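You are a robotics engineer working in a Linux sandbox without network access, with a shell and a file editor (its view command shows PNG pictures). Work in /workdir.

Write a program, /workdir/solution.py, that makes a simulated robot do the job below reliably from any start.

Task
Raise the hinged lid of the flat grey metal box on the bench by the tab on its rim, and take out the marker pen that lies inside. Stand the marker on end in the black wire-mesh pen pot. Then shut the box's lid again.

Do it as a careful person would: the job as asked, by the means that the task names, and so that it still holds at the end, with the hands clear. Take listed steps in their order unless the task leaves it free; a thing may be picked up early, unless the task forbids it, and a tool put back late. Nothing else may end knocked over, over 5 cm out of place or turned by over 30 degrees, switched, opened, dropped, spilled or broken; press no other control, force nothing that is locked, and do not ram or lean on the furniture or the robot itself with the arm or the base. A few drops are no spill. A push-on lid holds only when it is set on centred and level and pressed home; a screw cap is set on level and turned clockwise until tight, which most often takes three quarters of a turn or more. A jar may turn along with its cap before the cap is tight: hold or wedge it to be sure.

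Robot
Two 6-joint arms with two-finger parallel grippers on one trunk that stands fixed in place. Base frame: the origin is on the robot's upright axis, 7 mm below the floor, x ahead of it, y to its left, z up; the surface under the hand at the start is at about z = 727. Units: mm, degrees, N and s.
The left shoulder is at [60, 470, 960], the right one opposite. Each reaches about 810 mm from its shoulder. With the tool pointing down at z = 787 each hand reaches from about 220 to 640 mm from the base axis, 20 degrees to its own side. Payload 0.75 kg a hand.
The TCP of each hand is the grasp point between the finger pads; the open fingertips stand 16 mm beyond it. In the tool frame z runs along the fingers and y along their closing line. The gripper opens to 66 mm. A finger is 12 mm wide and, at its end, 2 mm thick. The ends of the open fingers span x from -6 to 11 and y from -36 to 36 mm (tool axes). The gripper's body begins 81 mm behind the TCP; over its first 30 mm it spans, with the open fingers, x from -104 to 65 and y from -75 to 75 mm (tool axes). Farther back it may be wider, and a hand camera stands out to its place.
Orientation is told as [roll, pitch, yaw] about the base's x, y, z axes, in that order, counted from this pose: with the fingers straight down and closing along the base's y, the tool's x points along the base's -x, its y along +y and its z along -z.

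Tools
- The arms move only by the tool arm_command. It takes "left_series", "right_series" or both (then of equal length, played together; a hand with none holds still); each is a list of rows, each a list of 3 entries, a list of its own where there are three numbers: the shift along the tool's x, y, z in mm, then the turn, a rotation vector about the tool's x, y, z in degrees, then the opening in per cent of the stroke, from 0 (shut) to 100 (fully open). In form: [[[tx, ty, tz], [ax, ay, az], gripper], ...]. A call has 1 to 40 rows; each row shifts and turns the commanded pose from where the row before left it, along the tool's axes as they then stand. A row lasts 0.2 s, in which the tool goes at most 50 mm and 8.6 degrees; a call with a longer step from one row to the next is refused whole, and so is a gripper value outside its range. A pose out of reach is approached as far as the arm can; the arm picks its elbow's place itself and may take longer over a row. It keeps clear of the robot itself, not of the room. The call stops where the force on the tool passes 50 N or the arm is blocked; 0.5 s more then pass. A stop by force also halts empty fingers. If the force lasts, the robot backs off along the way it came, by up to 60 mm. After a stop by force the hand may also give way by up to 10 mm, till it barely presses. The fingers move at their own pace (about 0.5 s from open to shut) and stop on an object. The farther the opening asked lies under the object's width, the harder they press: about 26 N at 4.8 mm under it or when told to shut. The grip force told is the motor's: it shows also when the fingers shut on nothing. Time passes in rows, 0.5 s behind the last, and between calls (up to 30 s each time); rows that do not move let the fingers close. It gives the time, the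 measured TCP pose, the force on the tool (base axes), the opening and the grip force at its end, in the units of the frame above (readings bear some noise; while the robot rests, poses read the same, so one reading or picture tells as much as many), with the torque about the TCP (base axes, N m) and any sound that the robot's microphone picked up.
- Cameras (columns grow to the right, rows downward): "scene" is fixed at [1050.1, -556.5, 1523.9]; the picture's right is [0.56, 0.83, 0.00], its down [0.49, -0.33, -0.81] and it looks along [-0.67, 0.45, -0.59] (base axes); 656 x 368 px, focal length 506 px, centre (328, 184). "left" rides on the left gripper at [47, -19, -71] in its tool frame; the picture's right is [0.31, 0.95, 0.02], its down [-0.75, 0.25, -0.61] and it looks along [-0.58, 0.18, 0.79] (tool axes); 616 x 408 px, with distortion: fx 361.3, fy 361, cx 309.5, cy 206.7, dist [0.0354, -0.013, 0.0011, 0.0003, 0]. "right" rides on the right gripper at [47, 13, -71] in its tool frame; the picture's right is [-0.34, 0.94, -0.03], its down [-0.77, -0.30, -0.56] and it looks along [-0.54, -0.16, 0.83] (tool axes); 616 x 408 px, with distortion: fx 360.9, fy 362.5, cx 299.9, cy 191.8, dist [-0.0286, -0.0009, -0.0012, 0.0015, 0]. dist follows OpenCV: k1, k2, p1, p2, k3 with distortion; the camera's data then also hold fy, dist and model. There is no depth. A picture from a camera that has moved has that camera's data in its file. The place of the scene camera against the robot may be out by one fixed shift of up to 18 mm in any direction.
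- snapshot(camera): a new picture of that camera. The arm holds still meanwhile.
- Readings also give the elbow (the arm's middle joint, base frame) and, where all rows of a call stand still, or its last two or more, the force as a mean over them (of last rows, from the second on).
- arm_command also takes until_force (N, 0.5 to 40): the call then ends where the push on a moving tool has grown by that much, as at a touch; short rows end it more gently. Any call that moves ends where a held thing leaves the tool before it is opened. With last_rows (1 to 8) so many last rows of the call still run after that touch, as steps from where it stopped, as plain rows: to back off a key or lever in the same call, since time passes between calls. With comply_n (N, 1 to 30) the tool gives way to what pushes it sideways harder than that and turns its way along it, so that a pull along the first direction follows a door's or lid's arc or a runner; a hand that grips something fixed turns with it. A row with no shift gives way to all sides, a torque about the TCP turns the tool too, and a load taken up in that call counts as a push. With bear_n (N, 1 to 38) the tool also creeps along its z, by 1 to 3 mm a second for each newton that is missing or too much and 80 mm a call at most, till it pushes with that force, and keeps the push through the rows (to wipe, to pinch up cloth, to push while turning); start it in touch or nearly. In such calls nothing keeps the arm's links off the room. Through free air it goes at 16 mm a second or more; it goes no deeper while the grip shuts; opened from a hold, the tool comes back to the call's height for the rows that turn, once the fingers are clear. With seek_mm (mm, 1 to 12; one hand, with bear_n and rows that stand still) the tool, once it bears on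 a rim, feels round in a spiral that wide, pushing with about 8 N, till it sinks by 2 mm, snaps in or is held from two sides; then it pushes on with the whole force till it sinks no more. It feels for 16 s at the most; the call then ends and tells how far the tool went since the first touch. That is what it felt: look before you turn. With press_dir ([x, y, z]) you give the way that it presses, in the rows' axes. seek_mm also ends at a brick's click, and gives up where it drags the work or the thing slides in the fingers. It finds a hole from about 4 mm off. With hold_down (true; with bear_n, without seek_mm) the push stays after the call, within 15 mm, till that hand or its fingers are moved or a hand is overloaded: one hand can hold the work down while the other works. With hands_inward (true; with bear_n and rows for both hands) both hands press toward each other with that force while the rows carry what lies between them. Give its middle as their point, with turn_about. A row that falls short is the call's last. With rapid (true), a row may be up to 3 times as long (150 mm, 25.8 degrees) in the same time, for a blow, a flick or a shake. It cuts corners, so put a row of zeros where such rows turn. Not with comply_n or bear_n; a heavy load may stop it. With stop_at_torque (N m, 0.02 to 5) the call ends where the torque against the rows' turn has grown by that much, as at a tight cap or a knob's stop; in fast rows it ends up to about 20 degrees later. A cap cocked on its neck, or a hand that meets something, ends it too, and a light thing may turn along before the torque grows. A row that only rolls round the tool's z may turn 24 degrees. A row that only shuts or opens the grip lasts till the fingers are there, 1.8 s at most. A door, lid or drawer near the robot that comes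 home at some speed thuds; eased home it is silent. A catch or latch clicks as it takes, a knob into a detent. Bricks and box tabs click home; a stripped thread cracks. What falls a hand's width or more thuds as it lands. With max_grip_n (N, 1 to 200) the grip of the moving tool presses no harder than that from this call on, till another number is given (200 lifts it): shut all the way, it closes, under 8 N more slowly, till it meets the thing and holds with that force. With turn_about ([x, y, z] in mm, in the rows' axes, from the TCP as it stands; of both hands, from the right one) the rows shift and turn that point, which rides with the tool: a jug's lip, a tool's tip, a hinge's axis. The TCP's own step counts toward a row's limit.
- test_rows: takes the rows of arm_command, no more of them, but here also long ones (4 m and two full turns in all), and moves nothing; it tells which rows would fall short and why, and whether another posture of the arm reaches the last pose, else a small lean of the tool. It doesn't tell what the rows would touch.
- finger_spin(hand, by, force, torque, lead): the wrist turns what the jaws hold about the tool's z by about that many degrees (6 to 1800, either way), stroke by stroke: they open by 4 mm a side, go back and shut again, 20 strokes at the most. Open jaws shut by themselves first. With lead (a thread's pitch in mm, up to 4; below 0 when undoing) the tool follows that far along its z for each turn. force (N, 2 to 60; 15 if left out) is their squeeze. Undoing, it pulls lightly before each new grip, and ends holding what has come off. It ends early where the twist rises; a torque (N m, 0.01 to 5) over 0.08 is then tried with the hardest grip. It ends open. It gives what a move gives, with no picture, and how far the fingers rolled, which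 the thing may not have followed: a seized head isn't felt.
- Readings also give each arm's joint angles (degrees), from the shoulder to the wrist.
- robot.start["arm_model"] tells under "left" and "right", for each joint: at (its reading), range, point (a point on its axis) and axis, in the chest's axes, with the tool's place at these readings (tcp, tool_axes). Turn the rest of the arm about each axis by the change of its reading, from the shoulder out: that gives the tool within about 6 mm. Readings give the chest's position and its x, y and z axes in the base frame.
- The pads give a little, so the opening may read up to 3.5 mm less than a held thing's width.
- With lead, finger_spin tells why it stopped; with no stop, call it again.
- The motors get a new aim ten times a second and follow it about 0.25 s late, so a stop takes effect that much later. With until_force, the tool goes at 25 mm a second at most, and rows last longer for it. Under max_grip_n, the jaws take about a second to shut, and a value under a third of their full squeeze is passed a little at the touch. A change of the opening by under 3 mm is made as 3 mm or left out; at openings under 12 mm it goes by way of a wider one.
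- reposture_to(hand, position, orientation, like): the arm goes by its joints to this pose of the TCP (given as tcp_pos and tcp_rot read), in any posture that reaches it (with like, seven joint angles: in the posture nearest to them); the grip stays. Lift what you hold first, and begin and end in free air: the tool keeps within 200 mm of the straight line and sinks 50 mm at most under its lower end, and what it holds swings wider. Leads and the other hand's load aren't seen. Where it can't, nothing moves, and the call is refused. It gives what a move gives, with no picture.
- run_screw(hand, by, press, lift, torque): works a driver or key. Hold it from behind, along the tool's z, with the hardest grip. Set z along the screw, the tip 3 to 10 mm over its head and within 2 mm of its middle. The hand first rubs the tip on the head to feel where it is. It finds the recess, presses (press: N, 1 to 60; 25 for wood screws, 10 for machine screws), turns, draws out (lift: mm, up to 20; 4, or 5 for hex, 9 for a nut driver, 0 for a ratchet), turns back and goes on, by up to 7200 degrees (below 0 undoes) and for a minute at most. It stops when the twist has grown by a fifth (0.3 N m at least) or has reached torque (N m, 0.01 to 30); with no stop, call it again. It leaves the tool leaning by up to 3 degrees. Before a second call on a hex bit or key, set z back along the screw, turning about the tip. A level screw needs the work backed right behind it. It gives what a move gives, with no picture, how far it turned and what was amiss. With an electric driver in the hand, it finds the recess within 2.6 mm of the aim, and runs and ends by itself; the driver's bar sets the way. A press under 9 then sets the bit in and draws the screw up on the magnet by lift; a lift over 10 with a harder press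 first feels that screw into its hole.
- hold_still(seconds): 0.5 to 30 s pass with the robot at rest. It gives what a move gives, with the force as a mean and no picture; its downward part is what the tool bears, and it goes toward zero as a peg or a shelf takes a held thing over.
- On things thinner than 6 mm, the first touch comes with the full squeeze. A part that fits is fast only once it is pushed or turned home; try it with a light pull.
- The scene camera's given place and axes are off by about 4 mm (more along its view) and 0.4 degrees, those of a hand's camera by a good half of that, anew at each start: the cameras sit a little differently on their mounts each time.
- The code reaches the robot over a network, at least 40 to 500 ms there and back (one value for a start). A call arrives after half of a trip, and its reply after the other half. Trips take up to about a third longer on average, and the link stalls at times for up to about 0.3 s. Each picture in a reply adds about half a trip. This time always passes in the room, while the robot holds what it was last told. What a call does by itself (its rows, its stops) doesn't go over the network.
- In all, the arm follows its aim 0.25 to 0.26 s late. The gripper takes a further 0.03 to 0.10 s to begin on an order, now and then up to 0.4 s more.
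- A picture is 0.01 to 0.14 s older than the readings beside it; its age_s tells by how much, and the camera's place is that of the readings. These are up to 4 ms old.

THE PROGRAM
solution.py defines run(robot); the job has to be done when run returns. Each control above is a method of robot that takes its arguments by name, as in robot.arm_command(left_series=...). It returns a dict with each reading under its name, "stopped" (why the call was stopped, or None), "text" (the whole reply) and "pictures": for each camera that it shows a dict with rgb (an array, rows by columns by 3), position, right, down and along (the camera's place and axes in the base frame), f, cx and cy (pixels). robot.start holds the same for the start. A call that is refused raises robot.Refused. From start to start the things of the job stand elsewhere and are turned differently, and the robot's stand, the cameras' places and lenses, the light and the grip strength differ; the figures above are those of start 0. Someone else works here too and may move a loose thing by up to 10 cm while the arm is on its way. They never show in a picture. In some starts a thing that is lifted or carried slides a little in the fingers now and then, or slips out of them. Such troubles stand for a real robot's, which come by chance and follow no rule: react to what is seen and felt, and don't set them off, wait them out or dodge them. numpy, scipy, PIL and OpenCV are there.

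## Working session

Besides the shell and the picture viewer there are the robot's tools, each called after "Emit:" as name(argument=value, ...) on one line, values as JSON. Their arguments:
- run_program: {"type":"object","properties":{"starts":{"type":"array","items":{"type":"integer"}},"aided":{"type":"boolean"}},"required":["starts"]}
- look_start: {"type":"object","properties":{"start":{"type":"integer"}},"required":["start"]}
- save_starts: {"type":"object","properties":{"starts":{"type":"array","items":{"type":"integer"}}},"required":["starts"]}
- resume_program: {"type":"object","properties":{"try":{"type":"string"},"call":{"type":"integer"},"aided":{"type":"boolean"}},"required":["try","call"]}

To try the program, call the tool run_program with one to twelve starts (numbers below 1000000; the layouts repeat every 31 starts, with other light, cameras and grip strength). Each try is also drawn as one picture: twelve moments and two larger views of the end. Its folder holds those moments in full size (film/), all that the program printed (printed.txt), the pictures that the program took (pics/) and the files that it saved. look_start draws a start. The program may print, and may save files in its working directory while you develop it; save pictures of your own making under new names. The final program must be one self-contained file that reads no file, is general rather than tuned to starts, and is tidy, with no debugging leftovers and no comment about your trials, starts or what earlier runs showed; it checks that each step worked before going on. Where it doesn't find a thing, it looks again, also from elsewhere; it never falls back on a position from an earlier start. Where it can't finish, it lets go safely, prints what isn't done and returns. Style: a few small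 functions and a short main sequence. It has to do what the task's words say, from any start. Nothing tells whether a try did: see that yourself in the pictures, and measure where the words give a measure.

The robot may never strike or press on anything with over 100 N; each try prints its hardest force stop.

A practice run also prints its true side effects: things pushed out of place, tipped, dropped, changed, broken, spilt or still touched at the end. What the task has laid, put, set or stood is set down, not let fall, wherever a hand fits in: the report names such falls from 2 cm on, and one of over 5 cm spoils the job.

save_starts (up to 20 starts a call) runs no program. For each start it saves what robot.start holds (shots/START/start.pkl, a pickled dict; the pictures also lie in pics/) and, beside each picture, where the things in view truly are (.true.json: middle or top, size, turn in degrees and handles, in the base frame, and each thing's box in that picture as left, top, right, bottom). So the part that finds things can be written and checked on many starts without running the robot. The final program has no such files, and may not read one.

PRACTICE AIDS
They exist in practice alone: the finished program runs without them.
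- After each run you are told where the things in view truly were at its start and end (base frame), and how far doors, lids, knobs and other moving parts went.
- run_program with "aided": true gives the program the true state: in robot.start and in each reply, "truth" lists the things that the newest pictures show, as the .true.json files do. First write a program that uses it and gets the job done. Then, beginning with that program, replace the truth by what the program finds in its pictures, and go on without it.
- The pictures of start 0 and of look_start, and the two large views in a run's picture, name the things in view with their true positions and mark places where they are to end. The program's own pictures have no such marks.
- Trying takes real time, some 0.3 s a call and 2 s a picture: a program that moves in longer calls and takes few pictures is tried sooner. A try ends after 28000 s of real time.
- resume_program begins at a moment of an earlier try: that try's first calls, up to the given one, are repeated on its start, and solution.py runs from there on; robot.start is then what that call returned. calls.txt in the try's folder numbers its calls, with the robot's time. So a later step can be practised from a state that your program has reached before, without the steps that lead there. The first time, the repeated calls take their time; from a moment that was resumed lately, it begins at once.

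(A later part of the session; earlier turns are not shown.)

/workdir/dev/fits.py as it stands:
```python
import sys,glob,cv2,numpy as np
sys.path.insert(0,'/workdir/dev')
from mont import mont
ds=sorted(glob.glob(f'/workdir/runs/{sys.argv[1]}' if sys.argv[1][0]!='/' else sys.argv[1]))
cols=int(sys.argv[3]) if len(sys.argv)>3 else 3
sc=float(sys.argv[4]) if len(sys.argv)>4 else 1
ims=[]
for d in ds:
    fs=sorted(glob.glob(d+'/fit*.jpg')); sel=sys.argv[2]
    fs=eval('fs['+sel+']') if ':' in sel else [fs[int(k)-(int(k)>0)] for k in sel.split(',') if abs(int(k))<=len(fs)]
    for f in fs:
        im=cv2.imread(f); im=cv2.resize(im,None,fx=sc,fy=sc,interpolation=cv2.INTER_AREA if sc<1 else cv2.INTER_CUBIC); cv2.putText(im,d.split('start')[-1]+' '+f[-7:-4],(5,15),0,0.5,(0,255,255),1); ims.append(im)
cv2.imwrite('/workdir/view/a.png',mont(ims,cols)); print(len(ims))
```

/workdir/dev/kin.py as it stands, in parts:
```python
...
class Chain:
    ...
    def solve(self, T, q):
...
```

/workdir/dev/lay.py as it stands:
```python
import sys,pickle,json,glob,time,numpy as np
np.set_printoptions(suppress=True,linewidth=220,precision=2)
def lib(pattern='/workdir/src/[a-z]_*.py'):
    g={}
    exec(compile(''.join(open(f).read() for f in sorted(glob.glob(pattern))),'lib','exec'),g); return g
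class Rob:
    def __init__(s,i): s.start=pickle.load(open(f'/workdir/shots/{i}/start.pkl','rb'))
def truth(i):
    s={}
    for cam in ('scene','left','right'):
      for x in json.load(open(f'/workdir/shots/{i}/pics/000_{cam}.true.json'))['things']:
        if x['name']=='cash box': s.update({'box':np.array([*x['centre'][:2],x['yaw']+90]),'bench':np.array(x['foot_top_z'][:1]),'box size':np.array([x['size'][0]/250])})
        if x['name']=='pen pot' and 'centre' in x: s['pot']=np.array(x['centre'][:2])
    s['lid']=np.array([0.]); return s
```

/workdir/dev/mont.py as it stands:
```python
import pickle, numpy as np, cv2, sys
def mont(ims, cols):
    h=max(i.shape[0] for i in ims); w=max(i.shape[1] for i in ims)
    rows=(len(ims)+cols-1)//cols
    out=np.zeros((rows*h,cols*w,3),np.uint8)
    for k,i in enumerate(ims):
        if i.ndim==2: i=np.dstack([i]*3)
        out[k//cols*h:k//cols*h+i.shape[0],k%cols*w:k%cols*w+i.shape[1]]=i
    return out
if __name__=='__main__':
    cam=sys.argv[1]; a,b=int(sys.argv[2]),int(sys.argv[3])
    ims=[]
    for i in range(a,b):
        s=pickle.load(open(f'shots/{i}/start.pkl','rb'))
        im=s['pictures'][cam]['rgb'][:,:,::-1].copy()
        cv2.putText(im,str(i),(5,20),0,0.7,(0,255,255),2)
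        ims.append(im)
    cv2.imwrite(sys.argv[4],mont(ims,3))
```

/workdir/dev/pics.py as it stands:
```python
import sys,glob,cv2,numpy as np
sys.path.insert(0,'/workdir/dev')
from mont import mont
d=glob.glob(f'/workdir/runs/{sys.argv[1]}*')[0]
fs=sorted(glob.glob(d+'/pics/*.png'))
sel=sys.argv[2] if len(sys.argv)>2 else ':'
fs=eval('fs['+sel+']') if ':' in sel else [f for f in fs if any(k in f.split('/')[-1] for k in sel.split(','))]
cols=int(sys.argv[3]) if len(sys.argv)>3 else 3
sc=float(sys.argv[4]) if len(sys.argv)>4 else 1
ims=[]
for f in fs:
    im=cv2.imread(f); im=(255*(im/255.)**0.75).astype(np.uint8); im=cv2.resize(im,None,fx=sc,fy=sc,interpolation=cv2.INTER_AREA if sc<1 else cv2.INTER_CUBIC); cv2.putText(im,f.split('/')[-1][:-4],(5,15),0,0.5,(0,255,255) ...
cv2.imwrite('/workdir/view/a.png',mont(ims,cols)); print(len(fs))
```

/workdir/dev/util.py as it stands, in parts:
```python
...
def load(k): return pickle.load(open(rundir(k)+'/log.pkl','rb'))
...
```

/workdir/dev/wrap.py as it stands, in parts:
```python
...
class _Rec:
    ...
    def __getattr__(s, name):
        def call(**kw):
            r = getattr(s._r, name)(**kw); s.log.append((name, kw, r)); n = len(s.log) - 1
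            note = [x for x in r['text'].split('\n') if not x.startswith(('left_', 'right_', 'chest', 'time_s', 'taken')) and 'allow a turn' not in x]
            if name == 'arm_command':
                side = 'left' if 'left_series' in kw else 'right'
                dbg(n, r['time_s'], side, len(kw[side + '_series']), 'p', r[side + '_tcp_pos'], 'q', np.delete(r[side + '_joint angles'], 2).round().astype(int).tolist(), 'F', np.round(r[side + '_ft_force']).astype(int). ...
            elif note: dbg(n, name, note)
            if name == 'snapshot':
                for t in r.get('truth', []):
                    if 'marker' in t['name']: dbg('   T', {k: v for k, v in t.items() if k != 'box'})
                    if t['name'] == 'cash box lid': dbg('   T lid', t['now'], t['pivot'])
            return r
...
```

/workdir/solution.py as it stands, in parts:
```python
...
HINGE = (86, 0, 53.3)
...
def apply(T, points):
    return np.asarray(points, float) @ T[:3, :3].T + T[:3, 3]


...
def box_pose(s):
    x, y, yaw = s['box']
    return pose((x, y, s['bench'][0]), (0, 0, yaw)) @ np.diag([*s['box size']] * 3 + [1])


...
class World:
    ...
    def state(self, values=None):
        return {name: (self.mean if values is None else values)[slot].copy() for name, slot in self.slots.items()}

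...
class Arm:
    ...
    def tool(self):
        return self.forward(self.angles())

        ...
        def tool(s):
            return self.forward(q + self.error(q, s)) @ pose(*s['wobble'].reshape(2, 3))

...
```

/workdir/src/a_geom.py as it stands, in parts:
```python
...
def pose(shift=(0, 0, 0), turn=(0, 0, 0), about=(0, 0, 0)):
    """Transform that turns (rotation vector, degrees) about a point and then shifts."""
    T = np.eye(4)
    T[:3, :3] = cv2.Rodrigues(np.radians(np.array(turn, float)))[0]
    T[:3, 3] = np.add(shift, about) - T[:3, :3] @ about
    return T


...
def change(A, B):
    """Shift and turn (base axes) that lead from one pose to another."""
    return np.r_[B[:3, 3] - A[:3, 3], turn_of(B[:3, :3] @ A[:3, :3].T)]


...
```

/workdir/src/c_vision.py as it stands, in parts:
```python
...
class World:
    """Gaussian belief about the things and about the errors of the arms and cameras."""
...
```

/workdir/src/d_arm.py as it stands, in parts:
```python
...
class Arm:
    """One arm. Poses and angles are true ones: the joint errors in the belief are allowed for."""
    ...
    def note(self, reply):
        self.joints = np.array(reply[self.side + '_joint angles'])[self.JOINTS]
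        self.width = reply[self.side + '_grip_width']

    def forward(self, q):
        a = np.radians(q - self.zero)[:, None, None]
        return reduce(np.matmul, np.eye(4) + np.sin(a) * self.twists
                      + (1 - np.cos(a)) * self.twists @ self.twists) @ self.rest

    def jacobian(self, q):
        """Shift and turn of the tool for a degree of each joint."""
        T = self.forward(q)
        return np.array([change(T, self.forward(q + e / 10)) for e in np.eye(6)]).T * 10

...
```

Emit:
run_program(starts=[0,3], aided=true)

```text
start 0: the program ran to its end; ended at 110 s after 65 calls; force stops 0; side effects: none; picture: runs/007_start0/film.png
truly, at the start (base frame, mm): cash box lid middle [415.0, 23.0, 800.0], turned to -0.0 degrees (shut 0.0, open 105.0); pen pot top [349.0, -207.0, 731.0], turned -8.0 degrees; cash box middle [419.0, 23.0, 753.0], turned -87.0 degrees; pen pot middle [349.0, -207.0, 776.0], turned -8.0 degrees; orange carrying handle middle [462.0, -368.0, 797.0], turned to -0.0 degrees (shut 0.0, open 95.0); craft case lid middle [453.0, -374.0, 786.0], turned to -0.0 degrees (shut 0.0, open 112.0); orange clasp middle [407.0, -405.0, 770.0], turned to -0.0 degrees (shut 0.0, open 80.0); craft case middle [452.0, -375.0, 753.0], turned -56.0 degrees; card trimming middle [583.0, -278.0, 729.0], turned 71.0 degrees; beige film offcut middle [573.0, -304.0, 727.0], its own corners [[564.0, -291.0, 727.0], [570.0, -320.0, 727.0], [583.0, -317.0, 727.0], [577.0, -288.0, 727.0]], 100% lying open; coral blossom sprig middle [699.0, -10.0, 765.0], turned -11.0 degrees; card trimming middle [600.0, -265.0, 729.0], turned 36.0 degrees; piece of cardboard middle [688.0, 228.0, 728.0], turned -89.0 degrees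; white blossom sprig middle [719.0, 65.0, 764.0], turned 57.0 degrees; pink film offcut middle [580.0, -335.0, 727.0], its own corners [[573.0, -328.0, 727.0], [576.0, -344.0, 727.0], [587.0, -342.0, 727.0], [583.0, -326.0, 727.0]], 100% lying open; card trimming middle [599.0, -302.0, 729.0], turned -15.0 degrees
truly, at the end (base frame, mm): cash box lid middle [417.0, 21.0, 800.0], turned to -0.0 degrees (shut 0.0, open 105.0); pen pot top [349.0, -207.0, 731.0], turned -8.0 degrees; cash box middle [421.0, 22.0, 753.0], turned -87.0 degrees; orange carrying handle middle [462.0, -368.0, 797.0], turned to -0.0 degrees (shut 0.0, open 95.0); craft case lid middle [453.0, -374.0, 786.0], turned to -0.0 degrees (shut 0.0, open 112.0); orange clasp middle [407.0, -405.0, 770.0], turned to -0.0 degrees (shut 0.0, open 80.0); craft case middle [452.0, -375.0, 753.0], turned -56.0 degrees; pen pot middle [349.0, -207.0, 776.0], turned -8.0 degrees
truly, parts that move: cash box lid turns from 0 (shut) to 105 (open) degrees: -0 at the start, -0 to 105 on the way, -0 at the end; orange carrying handle turns from 0 (shut) to 95 (open) degrees: -0 at the start, -0 to -0 on the way, -0 at the end; craft case lid turns from 0 (shut) to 112 (open) degrees: -0 at the start, -0 to -0 on the way, -0 at the end; orange clasp turns from 0 (shut) to 80 (open) degrees: -0 at the start, -0 to -0 on the way, -0 at the end

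start 3: the program ran to its end; ended at 117 s after 64 calls; force stops 0; side effects: cash box lid is still touched; picture: runs/007_start3/film.png
truly, at the start (base frame, mm): cash box lid middle [380.0, 5.0, 788.0], turned to -0.0 degrees (shut 0.0, open 105.0); pen pot top [389.0, -196.0, 721.0], turned 71.0 degrees; pen pot middle [389.0, -196.0, 766.0], turned 71.0 degrees; orange carrying handle middle [427.0, -403.0, 787.0], turned to -0.0 degrees (shut 0.0, open 95.0); craft case lid middle [416.0, -404.0, 776.0], turned to -0.0 degrees (shut 0.0, open 112.0); orange clasp middle [361.0, -411.0, 760.0], turned to -0.0 degrees (shut 0.0, open 80.0); craft case middle [414.0, -404.0, 743.0], turned -83.0 degrees; card trimming middle [529.0, -311.0, 719.0], turned 68.0 degrees; beige film offcut middle [519.0, -337.0, 717.0], its own corners [[510.0, -323.0, 717.0], [514.0, -352.0, 717.0], [528.0, -350.0, 717.0], [523.0, -321.0, 717.0]], 100% lying open; card trimming middle [548.0, -299.0, 719.0], turned 33.0 degrees; cash box middle [383.0, 6.0, 742.0], turned -81.0 degrees; pink film offcut middle [523.0, -368.0, 717.0], its own corners [[516.0, -361.0, 717.0], [519.0, -377.0, 717.0], [530.0, -375.0, 717.0], [527.0, -359.0, 717.0]], 100% lying open; card trimming middle [544.0, -336.0, 719.0], turned -18.0 degrees; card trimming middle [557.0, -322.0, 719.0], turned -50.0 degrees; green film offcut middle [558.0, -330.0, 718.0], its own corners [[540.0, -311.0, 718.0], [551.0, -353.0, 717.0], [576.0, -348.0, 719.0], [566.0, -305.0, 717.0]], 100% lying open; card trimming middle [550.0, -350.0, 719.0], turned -16.0 degrees
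truly, at the end (base frame, mm): cash box lid middle [385.0, 3.0, 792.0], turned to 2.8 degrees (shut 0.0, open 105.0); marker pen middle [387.0, 3.0, 730.0], turned -79.0 degrees; pen pot top [389.0, -196.0, 721.0], turned 71.0 degrees; cash box middle [387.0, 4.0, 742.0], turned -79.0 degrees; pen pot middle [389.0, -196.0, 766.0], turned 71.0 degrees; orange carrying handle middle [427.0, -403.0, 787.0], turned to -0.0 degrees (shut 0.0, open 95.0); coral blossom sprig middle [661.0, -51.0, 755.0], turned -14.0 degrees; craft case lid middle [416.0, -404.0, 776.0], turned to -0.0 degrees (shut 0.0, open 112.0); white blossom sprig middle [687.0, 22.0, 754.0], turned 54.0 degrees; cream flower tub middle [694.0, -8.0, 762.0], turned -70.0 degrees; card trimming middle [529.0, -311.0, 719.0], turned 68.0 degrees; card trimming middle [548.0, -299.0, 719.0], turned 33.0 degrees; craft case middle [414.0, -404.0, 743.0], turned -83.0 degrees; beige film offcut middle [519.0, -337.0, 717.0], its own corners [[510.0, -323.0, 717.0], [514.0, -352.0, 717.0], [528.0, -350.0, 717.0], [523.0, -321.0, 717.0]], 100% lying open; lobed leaf sprig middle [709.0, -63.0, 792.0], turned -16.0 degrees; long foliage bunch middle [703.0, -36.0, 737.0], turned -70.0 degrees
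truly, parts that move: cash box lid turns from 0 (shut) to 105 (open) degrees: -0 at the start, -0 to 105 on the way, 2.8 at the end; orange carrying handle turns from 0 (shut) to 95 (open) degrees: -0 at the start, -0 to -0 on the way, -0 at the end; craft case lid turns from 0 (shut) to 112 (open) degrees: -0 at the start, -0 to -0 on the way, -0 at the end; orange clasp turns from 0 (shut) to 80 (open) degrees: -0 at the start, -0 to -0 on the way, -0 at the end
rive(arc[15:-2], 12); L.drive(arc[-2:], 4)
                             ~~~~~~~^^^^^^^^^^^^^
  File "solution.py", line 422, in drive
    self.send(rows)
    ~~~~~~~~~^^^^^^
  File "solution.py", line 437, in send
    raise Failed(reply['stopped'] or 'a pose was out of reach')
<run_path>.Failed: stopped in row 4 (left hand): the held thing left the tool; the commanded pose is now the measured one
```

```bash
cd /workdir && cat runs/007_start3/dbg.txt | grep -v "marker" | cut -c1-150 | awk '/T lid/{printf "%s", $0; next}{print}'; grep marker runs/007_start3/dbg.txt | tail -1;  python3 dev/pics.py 007_start0 10:19 3 0.85
```

```text
0 FIT 1 <lambda> 0.84 bench=[722.0] 0.4s
0 FIT 2 <lambda> 0.73 bench=[722.0] 0.4s
0 FIT 3 shut_box 0.89 bench=[719.7] box size=[0.962] lid=[-0.0] box=[385.3, -6.3, 9.7] 0.7s
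1 3.9 right 8 p [342.3, -395.2, 1148.7] q [14, -21, 95, 0, 90, 14] F [11, 4, 9] w 66.0 0.1
2 6.3 left 8 p [313.8, 78.3, 1066.4] q [43, 16, 75, 34, 86, 41] F [2, -2, 6] w 66.0 0.0
   T lid -0.0 [464.0, 19.0, 768.0]3 FIT 4 shut_box 0.91 bench=[725.6] box size=[0.947] lid=[-0.0] box=[392.5, 7.1, 9.5] 0.7s
4 10.3 left 11 p [256.5, 94.7, 934.8] q [58, 12, 100, 9, 61, 8] F [10, -14, 0] w 66.0 0.0
   T lid -0.0 [464.0, 19.0, 768.0]5 FIT 5 shut_box 0.78 bench=[720.6] box size=[0.948] lid=[0.0] box=[390.4, 9.4, 9.4] 0.6s
6 15.8 left 16 p [270.8, 9.2, 840.2] q [75, 26, 116, 72, -26, 19] F [2, -3, 5] w 48.0 0.1
   T lid -0.0 [464.0, 19.0, 768.0]7 FIT 6 shut_box 0.75 bench=[720.8] box size=[0.946] lid=[0.0] box=[391.3, 9.6, 9.4] 0.6s
8 18.8 left 5 p [278.7, 10.4, 767.7] q [74, 38, 114, 54, -30, 38] F [-4, 10, 7] w 48.0 0.1
9 19.7 left 1 p [278.3, 11.8, 766.7] q [74, 38, 114, 55, -30, 38] F [2, -7, -7] w 48.0 0.0
10 20.9 left 1 p [276.5, 15.1, 763.8] q [74, 38, 115, 55, -29, 38] F [6, -14, -12] w 48.0 0.1
11 21.8 left 1 p [276.7, 14.8, 764.6] q [74, 38, 115, 55, -29, 38] F [6, -11, -14] w 48.0 0.0
   T lid -0.0 [464.0, 19.0, 768.0]12 FIT 7 shut_box 0.54 bench=[720.9] box size=[0.946] lid=[0.0] box=[391.3, 9.8, 9.4] 0.6s
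13 24.6 left 4 p [294.9, 11.6, 771.8] q [71, 38, 114, 51, -29, 39] F [-3, 4, 0] w 48.0 0.0
14 25.8 left 2 p [294.8, 13.0, 769.8] q [71, 38, 114, 52, -30, 39] F [1, -3, 5] w 48.0 0.1
15 26.7 left 1 p [293.9, 14.5, 767.9] q [71, 38, 114, 52, -29, 39] F [1, -6, 0] w 48.9 3.1
16 27.6 left 1 p [293.5, 14.7, 768.1] q [71, 38, 114, 52, -29, 39] F [3, -12, -5] w 48.6 1.5
   T lid -0.0 [464.0, 19.0, 768.0]17 FIT 8 shut_box 0.38 bench=[720.7] box size=[0.946] lid=[0.0] box=[391.5, 9.6, 9.4] 0.6s
18 30.1 left 3 p [294.1, 12.5, 773.6] q [71, 37, 114, 51, -29, 39] F [1, -4, -1] w 32.5 3.6
19 34.4 left 18 p [323.9, 20.3, 864.2] q [69, 27, 118, 51, -35, 89] F [-1, 0, -10] w 31.8 0.5
   T lid 29.7 [464.0, 19.0, 768.0]21 38.3 left 14 p [405.0, 32.3, 940.3] q [47, 19, 102, 55, 18, 92] F [-11, 10, 1] w 31.7 0.4
   T lid 65.4 [464.0, 19.0, 768.0]23 41.3 left 10 p [480.8, 48.9, 945.7] q [33, 33, 78, 56, 50, 105] F [-16, 9, 0] w 31.7 0.3
24 43.7 left 8 p [510.4, 54.2, 945.2] q [29, 41, 64, 55, 62, 115] F [-21, 11, 0] w 31.6 0.2
25 45.2 left 3 p [510.8, 54.1, 945.6] q [29, 42, 63, 55, 63, 115] F [-18, 9, 0] w 47.6 0.0
   T lid 105.0 [464.0, 19.0, 768.0]27 46.7 left 2 p [513.2, 56.2, 954.6] q [29, 42, 61, 54, 65, 118] F [-12, 6, -4] w 47.6 0.0
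28 48.0 left 3 p [513.1, 57.5, 980.2] q [28, 41, 58, 52, 68, 122] F [-1, 0, -8] w 47.6 0.1
29 53.6 left 24 p [255.1, 135.0, 1036.6] q [54, 0, 96, 12, 76, 19] F [11, -11, 3] w 47.6 0.1
   T lid 105.0 [464.0, 19.0, 768.0]30 FIT 9 open_box 0.74 bench=[720.2] box size=[0.945] lid=[105.0] box=[391.3, 9.6, 9.8] 0.7s
31 57.2 left 9 p [335.6, 395.1, 1147.1] q [14, -20, 95, 2, 92, 15] F [4, -2, -3] w 47.6 0.1
   T lid 105.0 [464.0, 19.0, 768.0]32 FIT 10 open_box 0.73 bench=[720.1] box size=[0.943] lid=[105.2] box=[391.1, 9.2, 9.8] 0.6s
33 61.3 right 12 p [312.4, -64.4, 1009.4] q [50, 17, 79, 19, 76, 34] F [-11, -13, -4] w 66.0 0.2
   T lid 105.0 [464.0, 19.0, 768.0]34 FIT 11 open_box 0.70 bench=[720.3] box size=[0.942] lid=[105.2] box=[389.5, 8.6, 9.6] 0.7s
35 64.7 right 8 p [369.6, -64.9, 869.7] q [41, 38, 74, 32, 73, 3] F [-16, -13, 1] w 66.0 0.0
   T lid 105.0 [464.0, 19.0, 768.0]36 FIT 12 open_box 0.79 bench=[719.2] box size=[0.944] lid=[105.3] box=[389.6, 7.4, 9.6] 0.6s
37 68.9 right 12 p [393.9, -201.5, 1000.0] q [26, 22, 77, 28, 96, 53] F [17, 9, 1] w 66.0 0.1
   T lid 105.0 [464.0, 19.0, 768.0]39 72.6 right 13 p [327.5, -224.9, 900.1] q [40, 8, 112, 5, 59, 5] F [12, 10, -1] w 66.0 0.1
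   T lid 105.0 [464.0, 19.0, 768.0]41 76.1 right 12 p [402.5, -249.7, 852.7] q [14, 40, 87, 40, 90, -11] F [-18, -4, 3] w 66.0 0.0
   T lid 105.0 [464.0, 19.0, 768.0]43 79.6 right 12 p [335.7, -396.0, 1145.0] q [15, -21, 96, 0, 91, 17] F [11, 2, 10] w 66.0 0.1
44 82.1 left 9 p [285.3, 130.6, 1026.2] q [52, 1, 97, 9, 69, 14] F [-2, 3, 2] w 47.6 0.0
   T lid 105.0 [464.0, 19.0, 768.0]45 FIT 13 open_box 0.64 bench=[719.3] box size=[0.944] lid=[105.2] box=[389.7, 7.3, 9.6] 0.8s
46 89.9 left 28 p [514.3, 57.7, 991.5] q [29, 39, 58, 52, 67, 121] F [-20, 12, -2] w 47.6 0.1
   T lid 105.0 [464.0, 19.0, 768.0]47 FIT 14 open_box 0.69 bench=[718.8] box size=[0.944] lid=[105.2] box=[389.9, 7.1, 9.6] 0.5s
48 92.5 left 3 p [514.3, 56.3, 957.6] q [29, 41, 62, 54, 64, 117] F [4, 0, 6] w 47.6 0.0
49 93.5 left 1 p [514.9, 55.8, 954.9] q [29, 41, 62, 54, 64, 117] F [10, -4, -1] w 47.6 0.0
50 94.4 left 1 p [516.2, 55.9, 956.3] q [29, 41, 62, 54, 63, 117] F [1, 0, -6] w 47.6 0.1
51 95.4 left 1 p [514.7, 56.1, 956.3] q [29, 41, 62, 54, 63, 117] F [23, -13, -3] w 47.6 0.1
   T lid 105.0 [464.0, 19.0, 768.0]52 FIT 15 open_box 0.70 bench=[718.4] box size=[0.946] lid=[105.3] box=[390.5, 7.0, 9.6] 0.8s
53 98.2 left 3 p [510.6, 54.3, 946.0] q [29, 41, 64, 55, 62, 114] F [18, -8, 1] w 47.6 0.1
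54 99.2 left 1 p [511.3, 54.4, 946.5] q [29, 41, 64, 55, 62, 114] F [-14, 7, -3] w 47.6 0.0
55 100.1 left 1 p [512.7, 54.3, 946.4] q [29, 41, 64, 55, 61, 114] F [-1, 3, 2] w 47.6 0.0
56 101.0 left 1 p [511.2, 54.4, 943.7] q [29, 41, 64, 55, 62, 115] F [-17, 8, 0] w 47.6 0.0
   T lid 105.0 [464.0, 19.0, 768.0]57 FIT 16 open_box 0.66 bench=[718.2] box size=[0.946] lid=[105.3] box=[390.9, 6.8, 9.5] 0.8s
58 103.7 left 3 p [511.1, 55.2, 942.4] q [29, 41, 64, 55, 62, 115] F [-16, 9, 1] w 31.6 0.1
59 107.2 left 14 p [406.3, 33.4, 933.6] q [46, 20, 103, 60, 17, 86] F [12, -11, -4] w 31.6 0.0
   T lid 72.8 [464.0, 19.0, 768.0]61 111.1 left 14 p [325.6, 17.4, 870.2] q [70, 26, 117, 54, -35, 84] F [2, -2, 4] w 31.7 0.3
   T lid 31.2 [464.0, 19.0, 768.0]63 115.1 left 12 p [300.2, 16.3, 794.3] q [72, 37, 118, 42, -40, 65] F [-3, 4, -3] w 34.4 17.3
64 116.9 left 8 p [297.9, 13.9, 787.6] q [72, 37, 116, 46, -36, 54] F [2, -3, 1] w 30.7 1.6 NOTE ['stopped in row 4 (left hand): the held thing left t
Traceback (most recent call last):
  File "solution.py", line 590, in run
    try: _run(rec)
         ~~~~^^^^^
  File "solution.py", line 546, in run
    swing(L, -1)
    ~~~~~^^^^^^^
  File "solution.py", line 516, in swing
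    L.drive(arc[15:-2], 12); L.drive(arc[-2:], 4)
                             ~~~~~~~^^^^^^^^^^^^^
  File "solution.py", line 422, in drive
    self.send(rows)
    ~~~~~~~~~^^^^^^
  File "solution.py", line 437, in send
    raise Failed(reply['stopped'] or 'a pose was out of reach')
<run_path>.Failed: stopped in row 4 (left hand): the held thing left the tool; the commanded pose is now the measured one

   T {'name': 'marker pen', 'centre': [383.0, 6.0, 730.0], 'size': [135.0, 20.0, 18.0], 'yaw': -81.0, 'tilt': 0, 'foot_top_z': [721.0, 739.0]}
9
```

View /workdir/view/a.png

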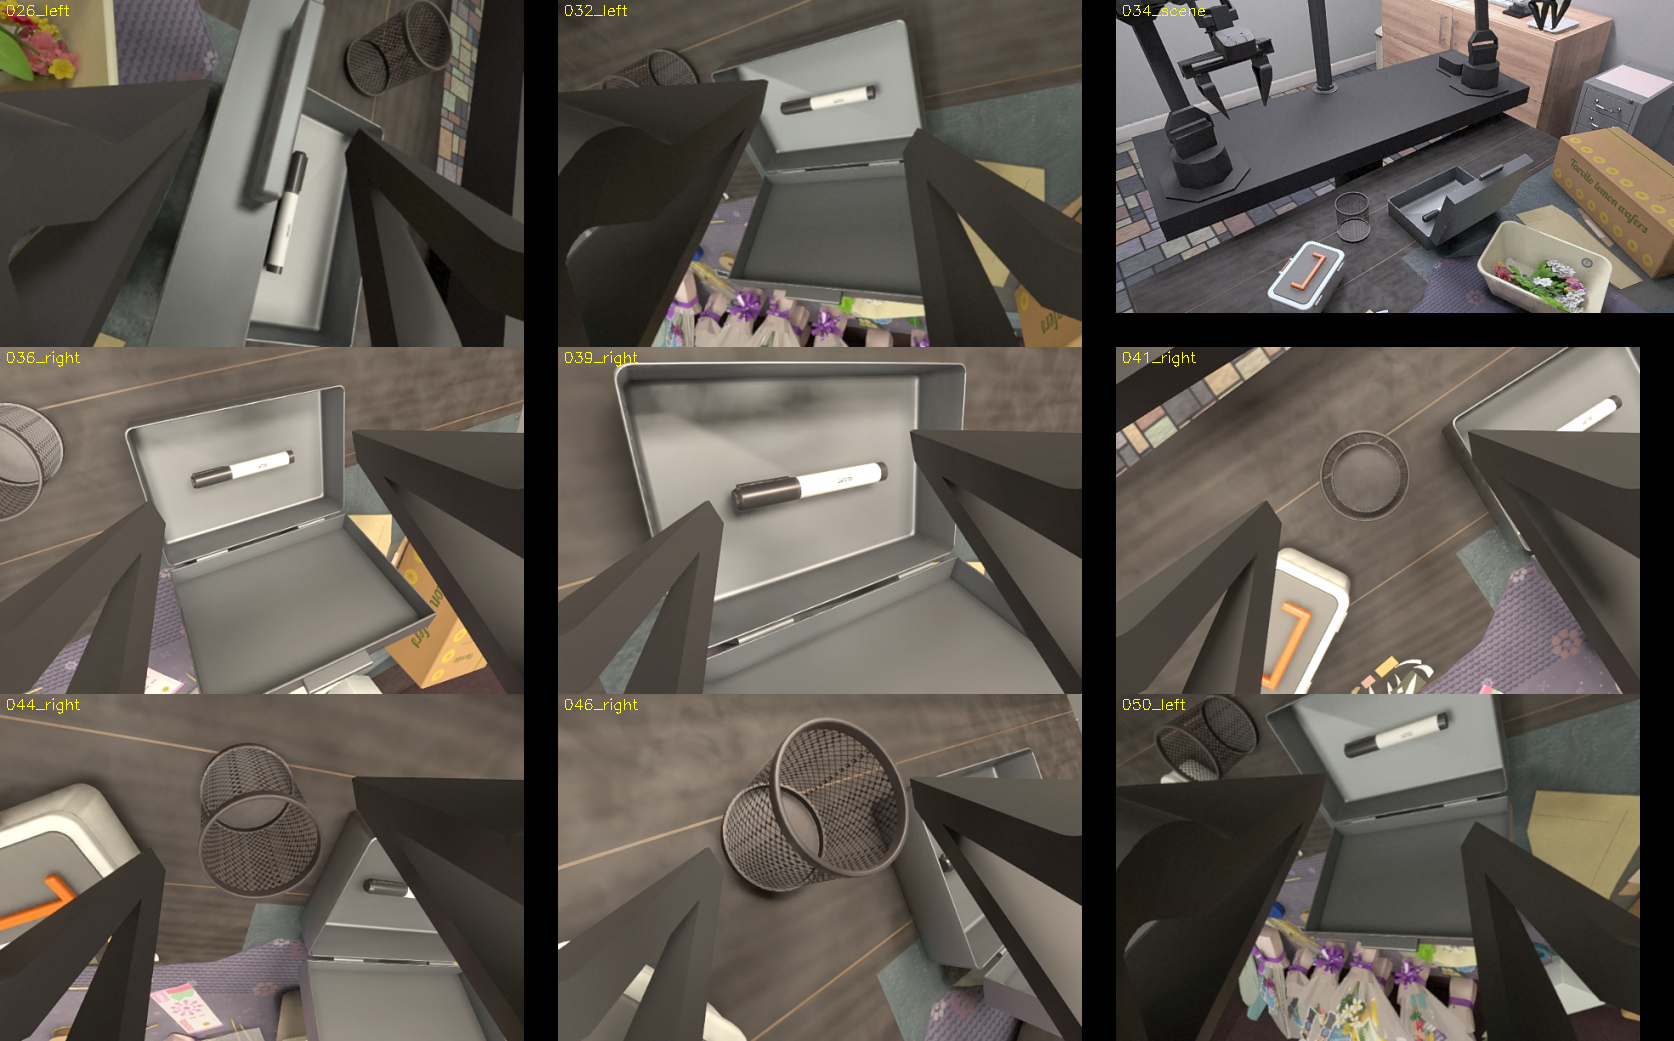

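```bash
cd /workdir && ls runs/007_start3/pics | grep png | tr '\n' ' '; python3 dev/pics.py 007_start3 012_,017_,020_,022_,060_,062_ 3 0.85; grep -v marker runs/007_start0/dbg.txt | grep -E "^(9|1[0-9]|6[0-9]|5[5-9]) " | cut -c1-130
```

```text
000_left.png 000_right.png 000_scene.png 004_left.png 006_left.png 009_left.png 015_left.png 021_left.png 025_left.png 027_left.png 032_left.png 038_left.png 040_scene.png 042_right.png 045_right.png 047_right.png 050_right.png 052_right.png 056_left.png 059_left.png 065_left.png 071_left.png 075_left.png 077_left.png 9 18.4 left 1 p [309.2, 43.7, 792.1] q [68, 37, 124, 29, -46, 61] F [-3, 10, 9] w 48.1 0.0
10 FIT 7 shut_box 0.55 bench=[727.0] box size=[0.987] lid=[-0.0] box=[411.8, 23.6, 3.0] 0.6s
11 20.9 left 4 p [326.6, 45.2, 792.9] q [65, 37, 123, 27, -46, 61] F [-6, 10, 8] w 48.1 0.0
12 FIT 8 shut_box 0.47 bench=[726.7] box size=[0.987] lid=[-0.0] box=[411.8, 23.7, 3.0] 0.6s
13 23.0 left 3 p [327.2, 43.9, 794.5] q [65, 37, 123, 27, -46, 62] F [-6, 8, 9] w 32.7 2.4
14 26.6 left 15 p [356.4, 48.4, 895.0] q [60, 22, 124, 23, -37, 107] F [-3, 2, -12] w 32.1 0.7
16 30.1 left 14 p [445.8, 46.9, 963.2] q [43, 20, 93, 31, 25, 112] F [-12, 10, -1] w 32.1 0.3
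18 32.9 left 10 p [528.3, 53.6, 969.0] q [29, 39, 64, 53, 56, 108] F [-20, 10, -1] w 32.1 0.1
19 35.5 left 10 p [558.4, 52.8, 963.7] q [27, 52, 42, 53, 70, 122] F [-29, 13, -2] w 32.1 0.0
56 96.3 left 14 p [358.5, 47.3, 899.8] q [60, 22, 124, 23, -37, 106] F [1, -4, 6] w 32.1 0.5
58 99.0 left 10 p [330.0, 46.2, 823.3] q [64, 36, 126, 20, -56, 84] F [-6, 9, 7] w 32.1 0.6
59 101.4 left 9 p [328.5, 42.6, 794.9] q [65, 37, 123, 26, -45, 62] F [-6, 11, 7] w 32.7 0.4 NOTE ['heard: thud'] None
60 102.7 left 3 p [328.5, 42.5, 794.2] q [65, 37, 122, 26, -45, 62] F [-6, 10, 6] w 47.8 0.0
62 103.8 left 2 p [314.4, 42.1, 791.5] q [67, 37, 123, 29, -45, 60] F [6, -11, -13] w 47.8 0.1
63 105.5 left 5 p [309.9, 45.0, 862.1] q [68, 23, 126, 36, -36, 51] F [4, -10, -11] w 47.8 0.1
64 110.1 left 20 p [353.9, 112.3, 1077.4] q [37, 13, 76, 34, 84, 38] F [0, -1, -9] w 47.8 0.0
65 FIT 17 shut_box 0.95 bench=[725.7] box size=[0.982] lid=[-0.0] box=[412.3, 22.4, 3.6] 0.7sTraceback (most recent call last):
  File "/workdir/dev/pics.py", line 13, in <module>
    cv2.imwrite('/workdir/view/a.png',mont(ims,cols)); print(len(fs))
                                      ~~~~^^^^^^^^^^
  File "/workdir/dev/mont.py", line 3, in mont
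    h=max(i.shape[0] for i in ims); w=max(i.shape[1] for i in ims)
ValueError: max() iterable argument is empty
```

```bash
cd /workdir && python3 dev/fits.py '007*' 6,7,8 3 1
```

```text
6
```

View /workdir/view/a.png

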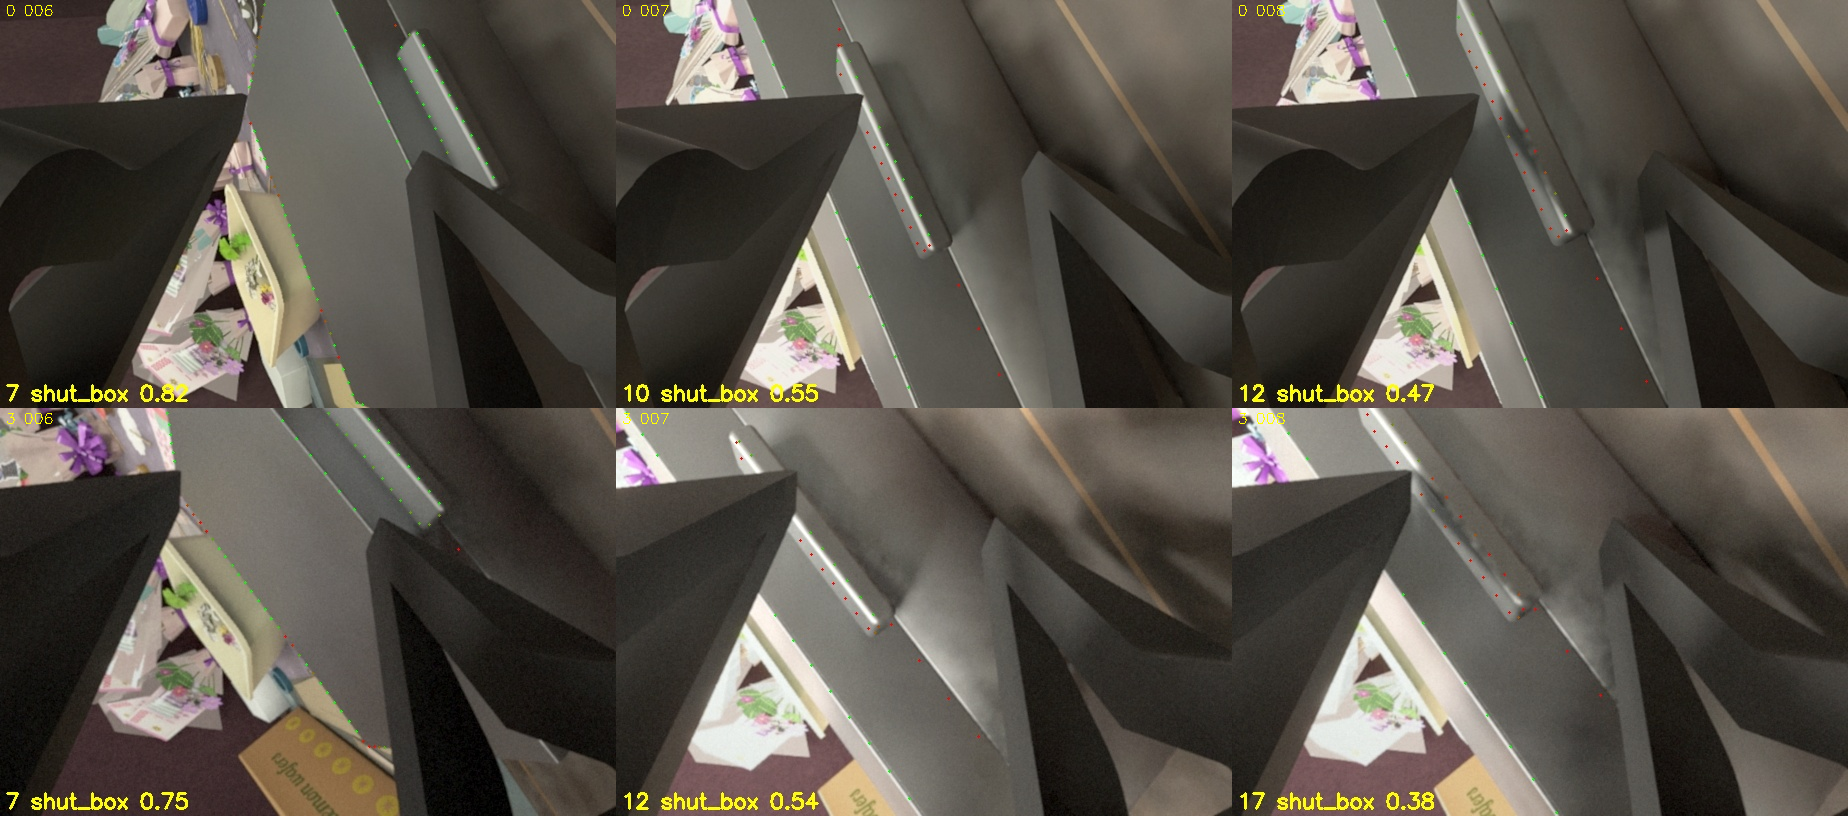

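```bash
cd /workdir && grep "T lid" runs/007_start0/dbg.txt | uniq | tr '\n' ' '; cat > dev/t12.py <<'EOF'
from lay import *
globals().update(lib())
for run in sys.argv[1:]:
    log=pickle.load(open(f'/workdir/runs/{run}/log.pkl','rb'))
    class R: start=log[0][2]
    w=World(); L=Arm(R,w,'left'); C=L.rest; q0=L.joints
    print(run)
    for n,(name,kw,r) in enumerate(log):
        if 'left_series' not in kw: continue
        for sh,tu,g in kw['left_series']: C=C@pose(sh,tu)
        L.note(r); q=L.joints; J=L.jacobian(q)
        lead=np.linalg.solve(J,change(L.forward(q),C))
        if 6<=n<=24 or n>=48: print(n,'moved',(q-q0).round(1),'lead',lead.round(2),'fk',(L.forward(q)[:3,3]-r['left_tcp_pos']).round(1))
        q0=q
EOF
cd dev; python3 t12.py 007_start3
```

```text
   T lid -0.0 [503.0, 27.0, 779.0]    T lid 30.1 [503.0, 27.0, 779.0]    T lid 66.0 [503.0, 27.0, 779.0]    T lid 105.0 [503.0, 27.0, 779.0]    T lid 65.6 [503.0, 27.0, 779.0]    T lid 31.8 [503.0, 27.0, 779.0]    T lid -0.0 [505.0, 26.0, 779.0] 007_start3
6 moved [ 16.3  14.4  16.1  62.5 -86.9  10.7] lead [ 0.09  0.84  0.39 -0.44 -0.17  0.44] fk [-0.2  0.3  0.1]
8 moved [ -1.2  11.8  -1.8 -17.8  -4.   19.1] lead [ 0.04  0.52 -0.1   0.22  0.19 -0.08] fk [0.1 0.6 0.7]
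9 moved [ 0.1  0.1  0.   0.8  0.2 -0.7] lead [ 0.24 -1.14  0.86 -0.07  0.48  0.05] fk [-0.4  0.3 -0.2]
10 moved [0.  0.  0.4 0.3 0.4 0.2] lead [ 0.34 -1.56  0.88 -0.77  0.3   0.36] fk [-0.2  0.1 -0.3]
11 moved [-0.1 -0.2  0.2 -0.6  0.  -0.3] lead [ 0.55 -1.79  0.68 -0.66 -0.42  0.72] fk [-0.2  0.6  0.1]
13 moved [-2.4 -0.1 -1.2 -3.5  0.5  1.9] lead [ 0.04 -0.5   0.05 -0.26 -0.65  0.42] fk [-0.1  0.1  0.5]
14 moved [ 0.2  0.4  0.1  0.6 -0.9 -0.7] lead [ 0.13  0.5   0.91 -0.11 -0.13  0.25] fk [0.4 0.6 0.3]
15 moved [0.  0.1 0.1 0.1 0.3 0.1] lead [ 0.07 -0.02  1.27 -0.59  0.45  0.64] fk [0.3 0.2 0. ]
16 moved [-0.1 -0.2  0.1 -0.3  0.3  0.5] lead [ 0.11 -0.72  1.3  -0.59  0.36  0.44] fk [ 0.6 -0.   0.6]
18 moved [ 0.  -0.6  0.  -0.1  0.2 -0.3] lead [ 0.11 -0.13  1.31 -0.47  0.16  0.73] fk [ 0.   0.2 -0. ]
19 moved [ -1.9 -10.7   4.   -0.4  -6.2  49.8] lead [-0.24 -1.68 -0.41 -0.24  0.17  0.02] fk [-0.2  0.4 -0.4]
21 moved [-22.8  -7.6 -16.    4.1  52.8   3.6] lead [-0.32  0.84 -0.67 -0.21  0.08 -0.06] fk [-0.6  0.1 -0.2]
23 moved [-13.8  13.8 -23.9   0.7  31.9  13. ] lead [-0.15  0.66 -1.35 -0.88  0.6   0.98] fk [-0.5  0.1 -0.4]
24 moved [ -3.8   8.6 -14.7  -0.8  12.6   9.5] lead [-0.01  0.66 -0.92 -0.28  0.28  0.65] fk [0.  0.3 0.7]
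48 moved [ 0.1  1.8  3.3  2.1 -3.  -4.5] lead [ 0.18  0.42  0.52 -0.15 -0.64 -0.2 ] fk [-0.6 -0.4  0.3]
49 moved [ 0.   0.1  0.3 -0.1 -0.4  0.2] lead [ 0.2  -1.58  0.32 -0.42 -0.64 -0.14] fk [-0.7  0.6 -0.1]
50 moved [ 0.   0.1 -0.4 -0.3 -0.1 -0.3] lead [ 0.22 -2.26 -0.13 -0.32 -0.52 -0.17] fk [-0.4  0.4 -0.8]
51 moved [ 0.  -0.3  0.5  0.3  0.  -0.2] lead [ 0.24 -2.05  0.23 -0.31  0.02  0.54] fk [-0.4  0.4  0. ]
53 moved [ 0.4 -0.1  2.5  1.3 -1.9 -2.2] lead [ 0.19 -1.31  0.32  0.   -0.29 -0.25] fk [-0.5 -0.  -0.7]
54 moved [-0.1  0.  -0.1  0.   0.  -0.2] lead [ 0.05 -0.49 -0.48 -0.4  -0.3   0.1 ] fk [-0.2  0.5 -0.6]
55 moved [ 0.1  0.   0.   0.  -0.4  0. ] lead [ 0.1   0.33 -0.58 -0.6   0.07  0.48] fk [-0.9 -0.3 -0.4]
56 moved [ 0.   0.2 -0.1 -0.1  0.4  0.5] lead [-0.14  0.56 -0.52 -0.68  0.22  0.17] fk [-0.5 -0.3  0.5]
58 moved [-0.1  0.1  0.  -0.2  0.2  0. ] lead [-0.04  0.46 -0.52 -0.48  0.02  0.17] fk [-0.4  0.2  0.3]
59 moved [ 17.3 -21.7  38.6   4.9 -44.5 -28.2] lead [ 0.18 -1.46  0.2  -1.32 -0.43  1.2 ] fk [-0.3  0.5  0.1]
61 moved [ 23.6   6.8  14.3  -5.9 -52.5  -2. ] lead [ 0.06  0.6   0.4  -0.01 -0.31 -0.01] fk [-0.7  0.3 -0.6]
63 moved [  1.8  10.5   0.9 -12.3  -4.8 -19.4] lead [-0.08 -1.25  0.05 -0.09  0.17  0.05] fk [0.  0.4 0.1]
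64 moved [  0.1   0.   -1.7   4.3   4.6 -11.1] lead [ -1.06   1.21  -2.61   4.27   8.29 -14.6 ] fk [-0.   0.3 -0.5]
```

```bash
cd /workdir && cp solution.py dev/sol007.py && cat > dev/t13.py <<'EOF'
from lay import *
import os
os.makedirs('/tmp/rp',exist_ok=True); os.environ['DEVOUT']='/tmp/rp'
g={}; exec(open('sol007.py').read(),g); globals().update(g)
ARMS={}
oi=Arm.__init__
def ni(s,r,w,side): oi(s,r,w,side); ARMS[side]=s
Arm.__init__=ni
class Replay:
    Refused=KeyError
    def __init__(s,run): s.log=pickle.load(open(f'/workdir/runs/{run}/log.pkl','rb')); s.start=s.log[0][2]; s.n=0
    def __getattr__(s,name):
        def call(**kw):
            s.n+=1; r=s.log[s.n][2]
            if 'left_series' in kw:
                L=ARMS['left']; L.note(r); st=L.world.state(); sc=st['box size'][0]
                T=L.tool(); H=inv(box_pose(st)); out=[]
                for sg in (-1,1):
                    for back in (0,25):
                        p=(apply(H@T,(-3-.35*back,sg*(L.width/2+.11*back),16-back))-HINGE)*sc
                        out.append('r%.1f v%.0f s%.0f |'%(np.hypot(p[0],p[2])-170*sc,p[1]-34.5*sc,np.arctan2(p[2],-p[0])*177*sc))
                if abs(np.hypot(p[0],p[2])-170*sc)<35: print(s.n,*out,L.width,r['left_finger_force'])
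            return r
        return call
for run_ in sys.argv[1:]: print(run_); run(Replay(run_))
EOF
cd dev; python3 t13.py 007_start3 007_start0 2>&1 | grep -v "^ "
```

```text
007_start3
8 r17.6 v-38 s11 | r25.0 v-21 s29 | r18.9 v-4 s-21 | r22.6 v16 s-6 | 48.0 0.1
9 r18.1 v-37 s9 | r25.2 v-20 s27 | r19.8 v-3 s-23 | r23.3 v18 s-7 | 48.0 0.0
10 r18.7 v-33 s6 | r25.4 v-17 s24 | r21.6 v1 s-25 | r24.7 v21 s-10 | 48.0 0.1
11 r18.9 v-33 s7 | r25.7 v-17 s25 | r20.9 v1 s-24 | r24.1 v21 s-9 | 48.0 0.0
13 r2.5 v-40 s16 | r10.5 v-23 s35 | r3.0 v-7 s-19 | r6.9 v14 s-3 | 48.0 0.0
14 r1.6 v-38 s14 | r9.7 v-21 s33 | r2.2 v-5 s-21 | r6.3 v16 s-5 | 48.0 0.1
15 r2.1 v-37 s12 | r9.9 v-20 s31 | r3.5 v-3 s-24 | r7.2 v17 s-7 | 48.9 3.1
16 r2.2 v-37 s13 | r10.0 v-20 s32 | r3.7 v-3 s-23 | r7.4 v17 s-6 | 48.6 1.5
18 r2.6 v-33 s12 | r10.2 v-16 s31 | r2.7 v-11 s-12 | r7.4 v10 s4 | 32.5 3.6
19 r0.7 v-18 s117 | r13.5 v6 s119 | r1.5 v-18 s84 | r14.3 v5 s83 | 31.8 0.5
21 r5.4 v-19 s222 | r16.2 v6 s224 | r5.4 v-19 s190 | r16.2 v5 s188 | 31.7 0.4
23 r-0.9 v-17 s298 | r8.9 v8 s299 | r-1.4 v-17 s265 | r8.3 v7 s263 | 31.7 0.3
24 r5.3 v-18 s326 | r15.0 v7 s328 | r4.7 v-18 s294 | r14.4 v7 s292 | 31.6 0.2
25 r6.4 v-18 s334 | r16.2 v6 s335 | r5.9 v-19 s286 | r15.8 v6 s284 | 47.6 0.0
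27 r14.8 v-16 s333 | r24.7 v8 s334 | r14.9 v-17 s288 | r24.9 v8 s286 | 47.6 0.0
48 r18.3 v-19 s331 | r28.2 v6 s332 | r18.2 v-19 s286 | r28.1 v6 s285 | 47.6 0.0
49 r15.7 v-18 s333 | r25.6 v6 s334 | r15.3 v-19 s287 | r25.2 v6 s286 | 47.6 0.0
50 r17.4 v-19 s334 | r27.3 v6 s335 | r16.0 v-19 s289 | r25.9 v6 s287 | 47.6 0.1
51 r17.3 v-18 s332 | r27.2 v6 s333 | r16.6 v-19 s287 | r26.4 v6 s286 | 47.6 0.1
53 r5.5 v-19 s333 | r15.3 v6 s334 | r5.1 v-19 s284 | r14.9 v5 s283 | 47.6 0.1
54 r6.7 v-19 s333 | r16.4 v6 s334 | r5.8 v-19 s285 | r15.5 v6 s284 | 47.6 0.0
55 r7.1 v-20 s334 | r16.7 v5 s335 | r5.9 v-20 s286 | r15.6 v5 s284 | 47.6 0.0
56 r4.7 v-19 s333 | r14.5 v6 s334 | r4.2 v-20 s285 | r14.0 v5 s283 | 47.6 0.0
58 r2.2 v-18 s326 | r12.1 v7 s328 | r1.8 v-18 s294 | r11.7 v6 s292 | 31.6 0.1
59 r-0.4 v-18 s221 | r10.3 v6 s223 | r-0.3 v-18 s188 | r10.4 v6 s186 | 31.6 0.0
61 r5.9 v-20 s121 | r18.9 v3 s122 | r4.9 v-20 s89 | r17.8 v3 s88 | 31.7 0.3
63 r1.4 v-27 s40 | r11.3 v-6 s53 | r2.5 v-12 s9 | r10.1 v12 s18 | 34.4 17.3
64 r2.4 v-30 s29 | r11.7 v-10 s44 | r2.8 v-13 s3 | r9.7 v10 s15 | 30.7 1.6
Traceback (most recent call last):
Failed: stopped in row 4 (left hand): the held thing left the tool; the commanded pose is now the measured one

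007_start0
8 r20.1 v-33 s16 | r28.9 v-14 s31 | r20.8 v-5 s-20 | r26.4 v17 s-8 | 48.1 0.0
9 r19.8 v-35 s14 | r28.5 v-16 s29 | r20.9 v-6 s-22 | r26.3 v16 s-10 | 48.1 0.0
11 r2.9 v-34 s16 | r12.0 v-15 s32 | r3.8 v-6 s-24 | r9.4 v16 s-10 | 48.1 0.0
13 r2.2 v-31 s11 | r10.9 v-12 s28 | r2.5 v-12 s-16 | r8.7 v10 s-3 | 32.7 2.4
14 r2.7 v-19 s123 | r14.3 v5 s125 | r2.8 v-19 s90 | r14.4 v5 s89 | 32.1 0.7
16 r4.0 v-18 s232 | r18.4 v4 s233 | r3.6 v-18 s199 | r17.9 v4 s197 | 32.1 0.3
18 r4.1 v-19 s310 | r13.8 v6 s311 | r3.3 v-19 s277 | r12.9 v6 s275 | 32.1 0.1
19 r3.1 v-20 s340 | r12.6 v5 s341 | r2.8 v-20 s307 | r12.4 v4 s305 | 32.1 0.0
20 r5.6 v-19 s348 | r15.2 v5 s349 | r5.2 v-20 s299 | r14.8 v5 s298 | 48.1 0.0
22 r21.5 v-19 s346 | r31.0 v6 s347 | r21.2 v-20 s302 | r30.8 v5 s300 | 48.1 0.0
43 r14.2 v-19 s348 | r23.8 v6 s349 | r13.4 v-20 s302 | r23.1 v5 s300 | 48.1 0.0
44 r11.8 v-19 s348 | r21.6 v6 s349 | r11.3 v-20 s301 | r21.3 v5 s299 | 48.1 0.1
45 r11.5 v-20 s347 | r21.3 v5 s348 | r11.2 v-21 s300 | r21.2 v4 s299 | 48.1 0.0
46 r15.4 v-19 s348 | r25.2 v6 s349 | r13.9 v-19 s302 | r23.7 v5 s300 | 48.1 0.0
48 r-1.2 v-19 s350 | r8.5 v6 s351 | r-2.2 v-19 s299 | r7.5 v6 s297 | 48.1 0.0
49 r-4.2 v-20 s349 | r5.6 v5 s350 | r-4.6 v-21 s297 | r5.3 v3 s295 | 48.1 0.1
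50 r4.2 v-18 s348 | r14.0 v7 s349 | r2.8 v-19 s299 | r12.7 v6 s297 | 48.1 0.0
51 r1.6 v-20 s348 | r11.4 v5 s349 | r0.5 v-20 s298 | r10.3 v4 s296 | 48.1 0.1
53 r1.3 v-21 s339 | r10.9 v4 s340 | r0.7 v-21 s306 | r10.4 v4 s304 | 32.1 0.3
54 r2.1 v-18 s229 | r16.3 v5 s230 | r2.5 v-18 s196 | r16.8 v5 s195 | 32.1 0.4
56 r6.8 v-20 s127 | r18.2 v4 s128 | r5.7 v-20 s95 | r17.0 v4 s93 | 32.1 0.5
58 r2.7 v-24 s44 | r12.4 v-1 s53 | r3.2 v-15 s12 | r11.4 v10 s18 | 32.1 0.6
59 r2.9 v-31 s12 | r11.4 v-12 s29 | r3.1 v-12 s-15 | r9.0 v10 s-2 | 32.7 0.4
60 r3.8 v-36 s18 | r12.7 v-17 s34 | r4.2 v-8 s-22 | r9.5 v15 s-8 | 47.8 0.0
62 r17.3 v-35 s13 | r25.8 v-16 s29 | r18.5 v-6 s-23 | r23.7 v16 s-10 | 47.8 0.1
```

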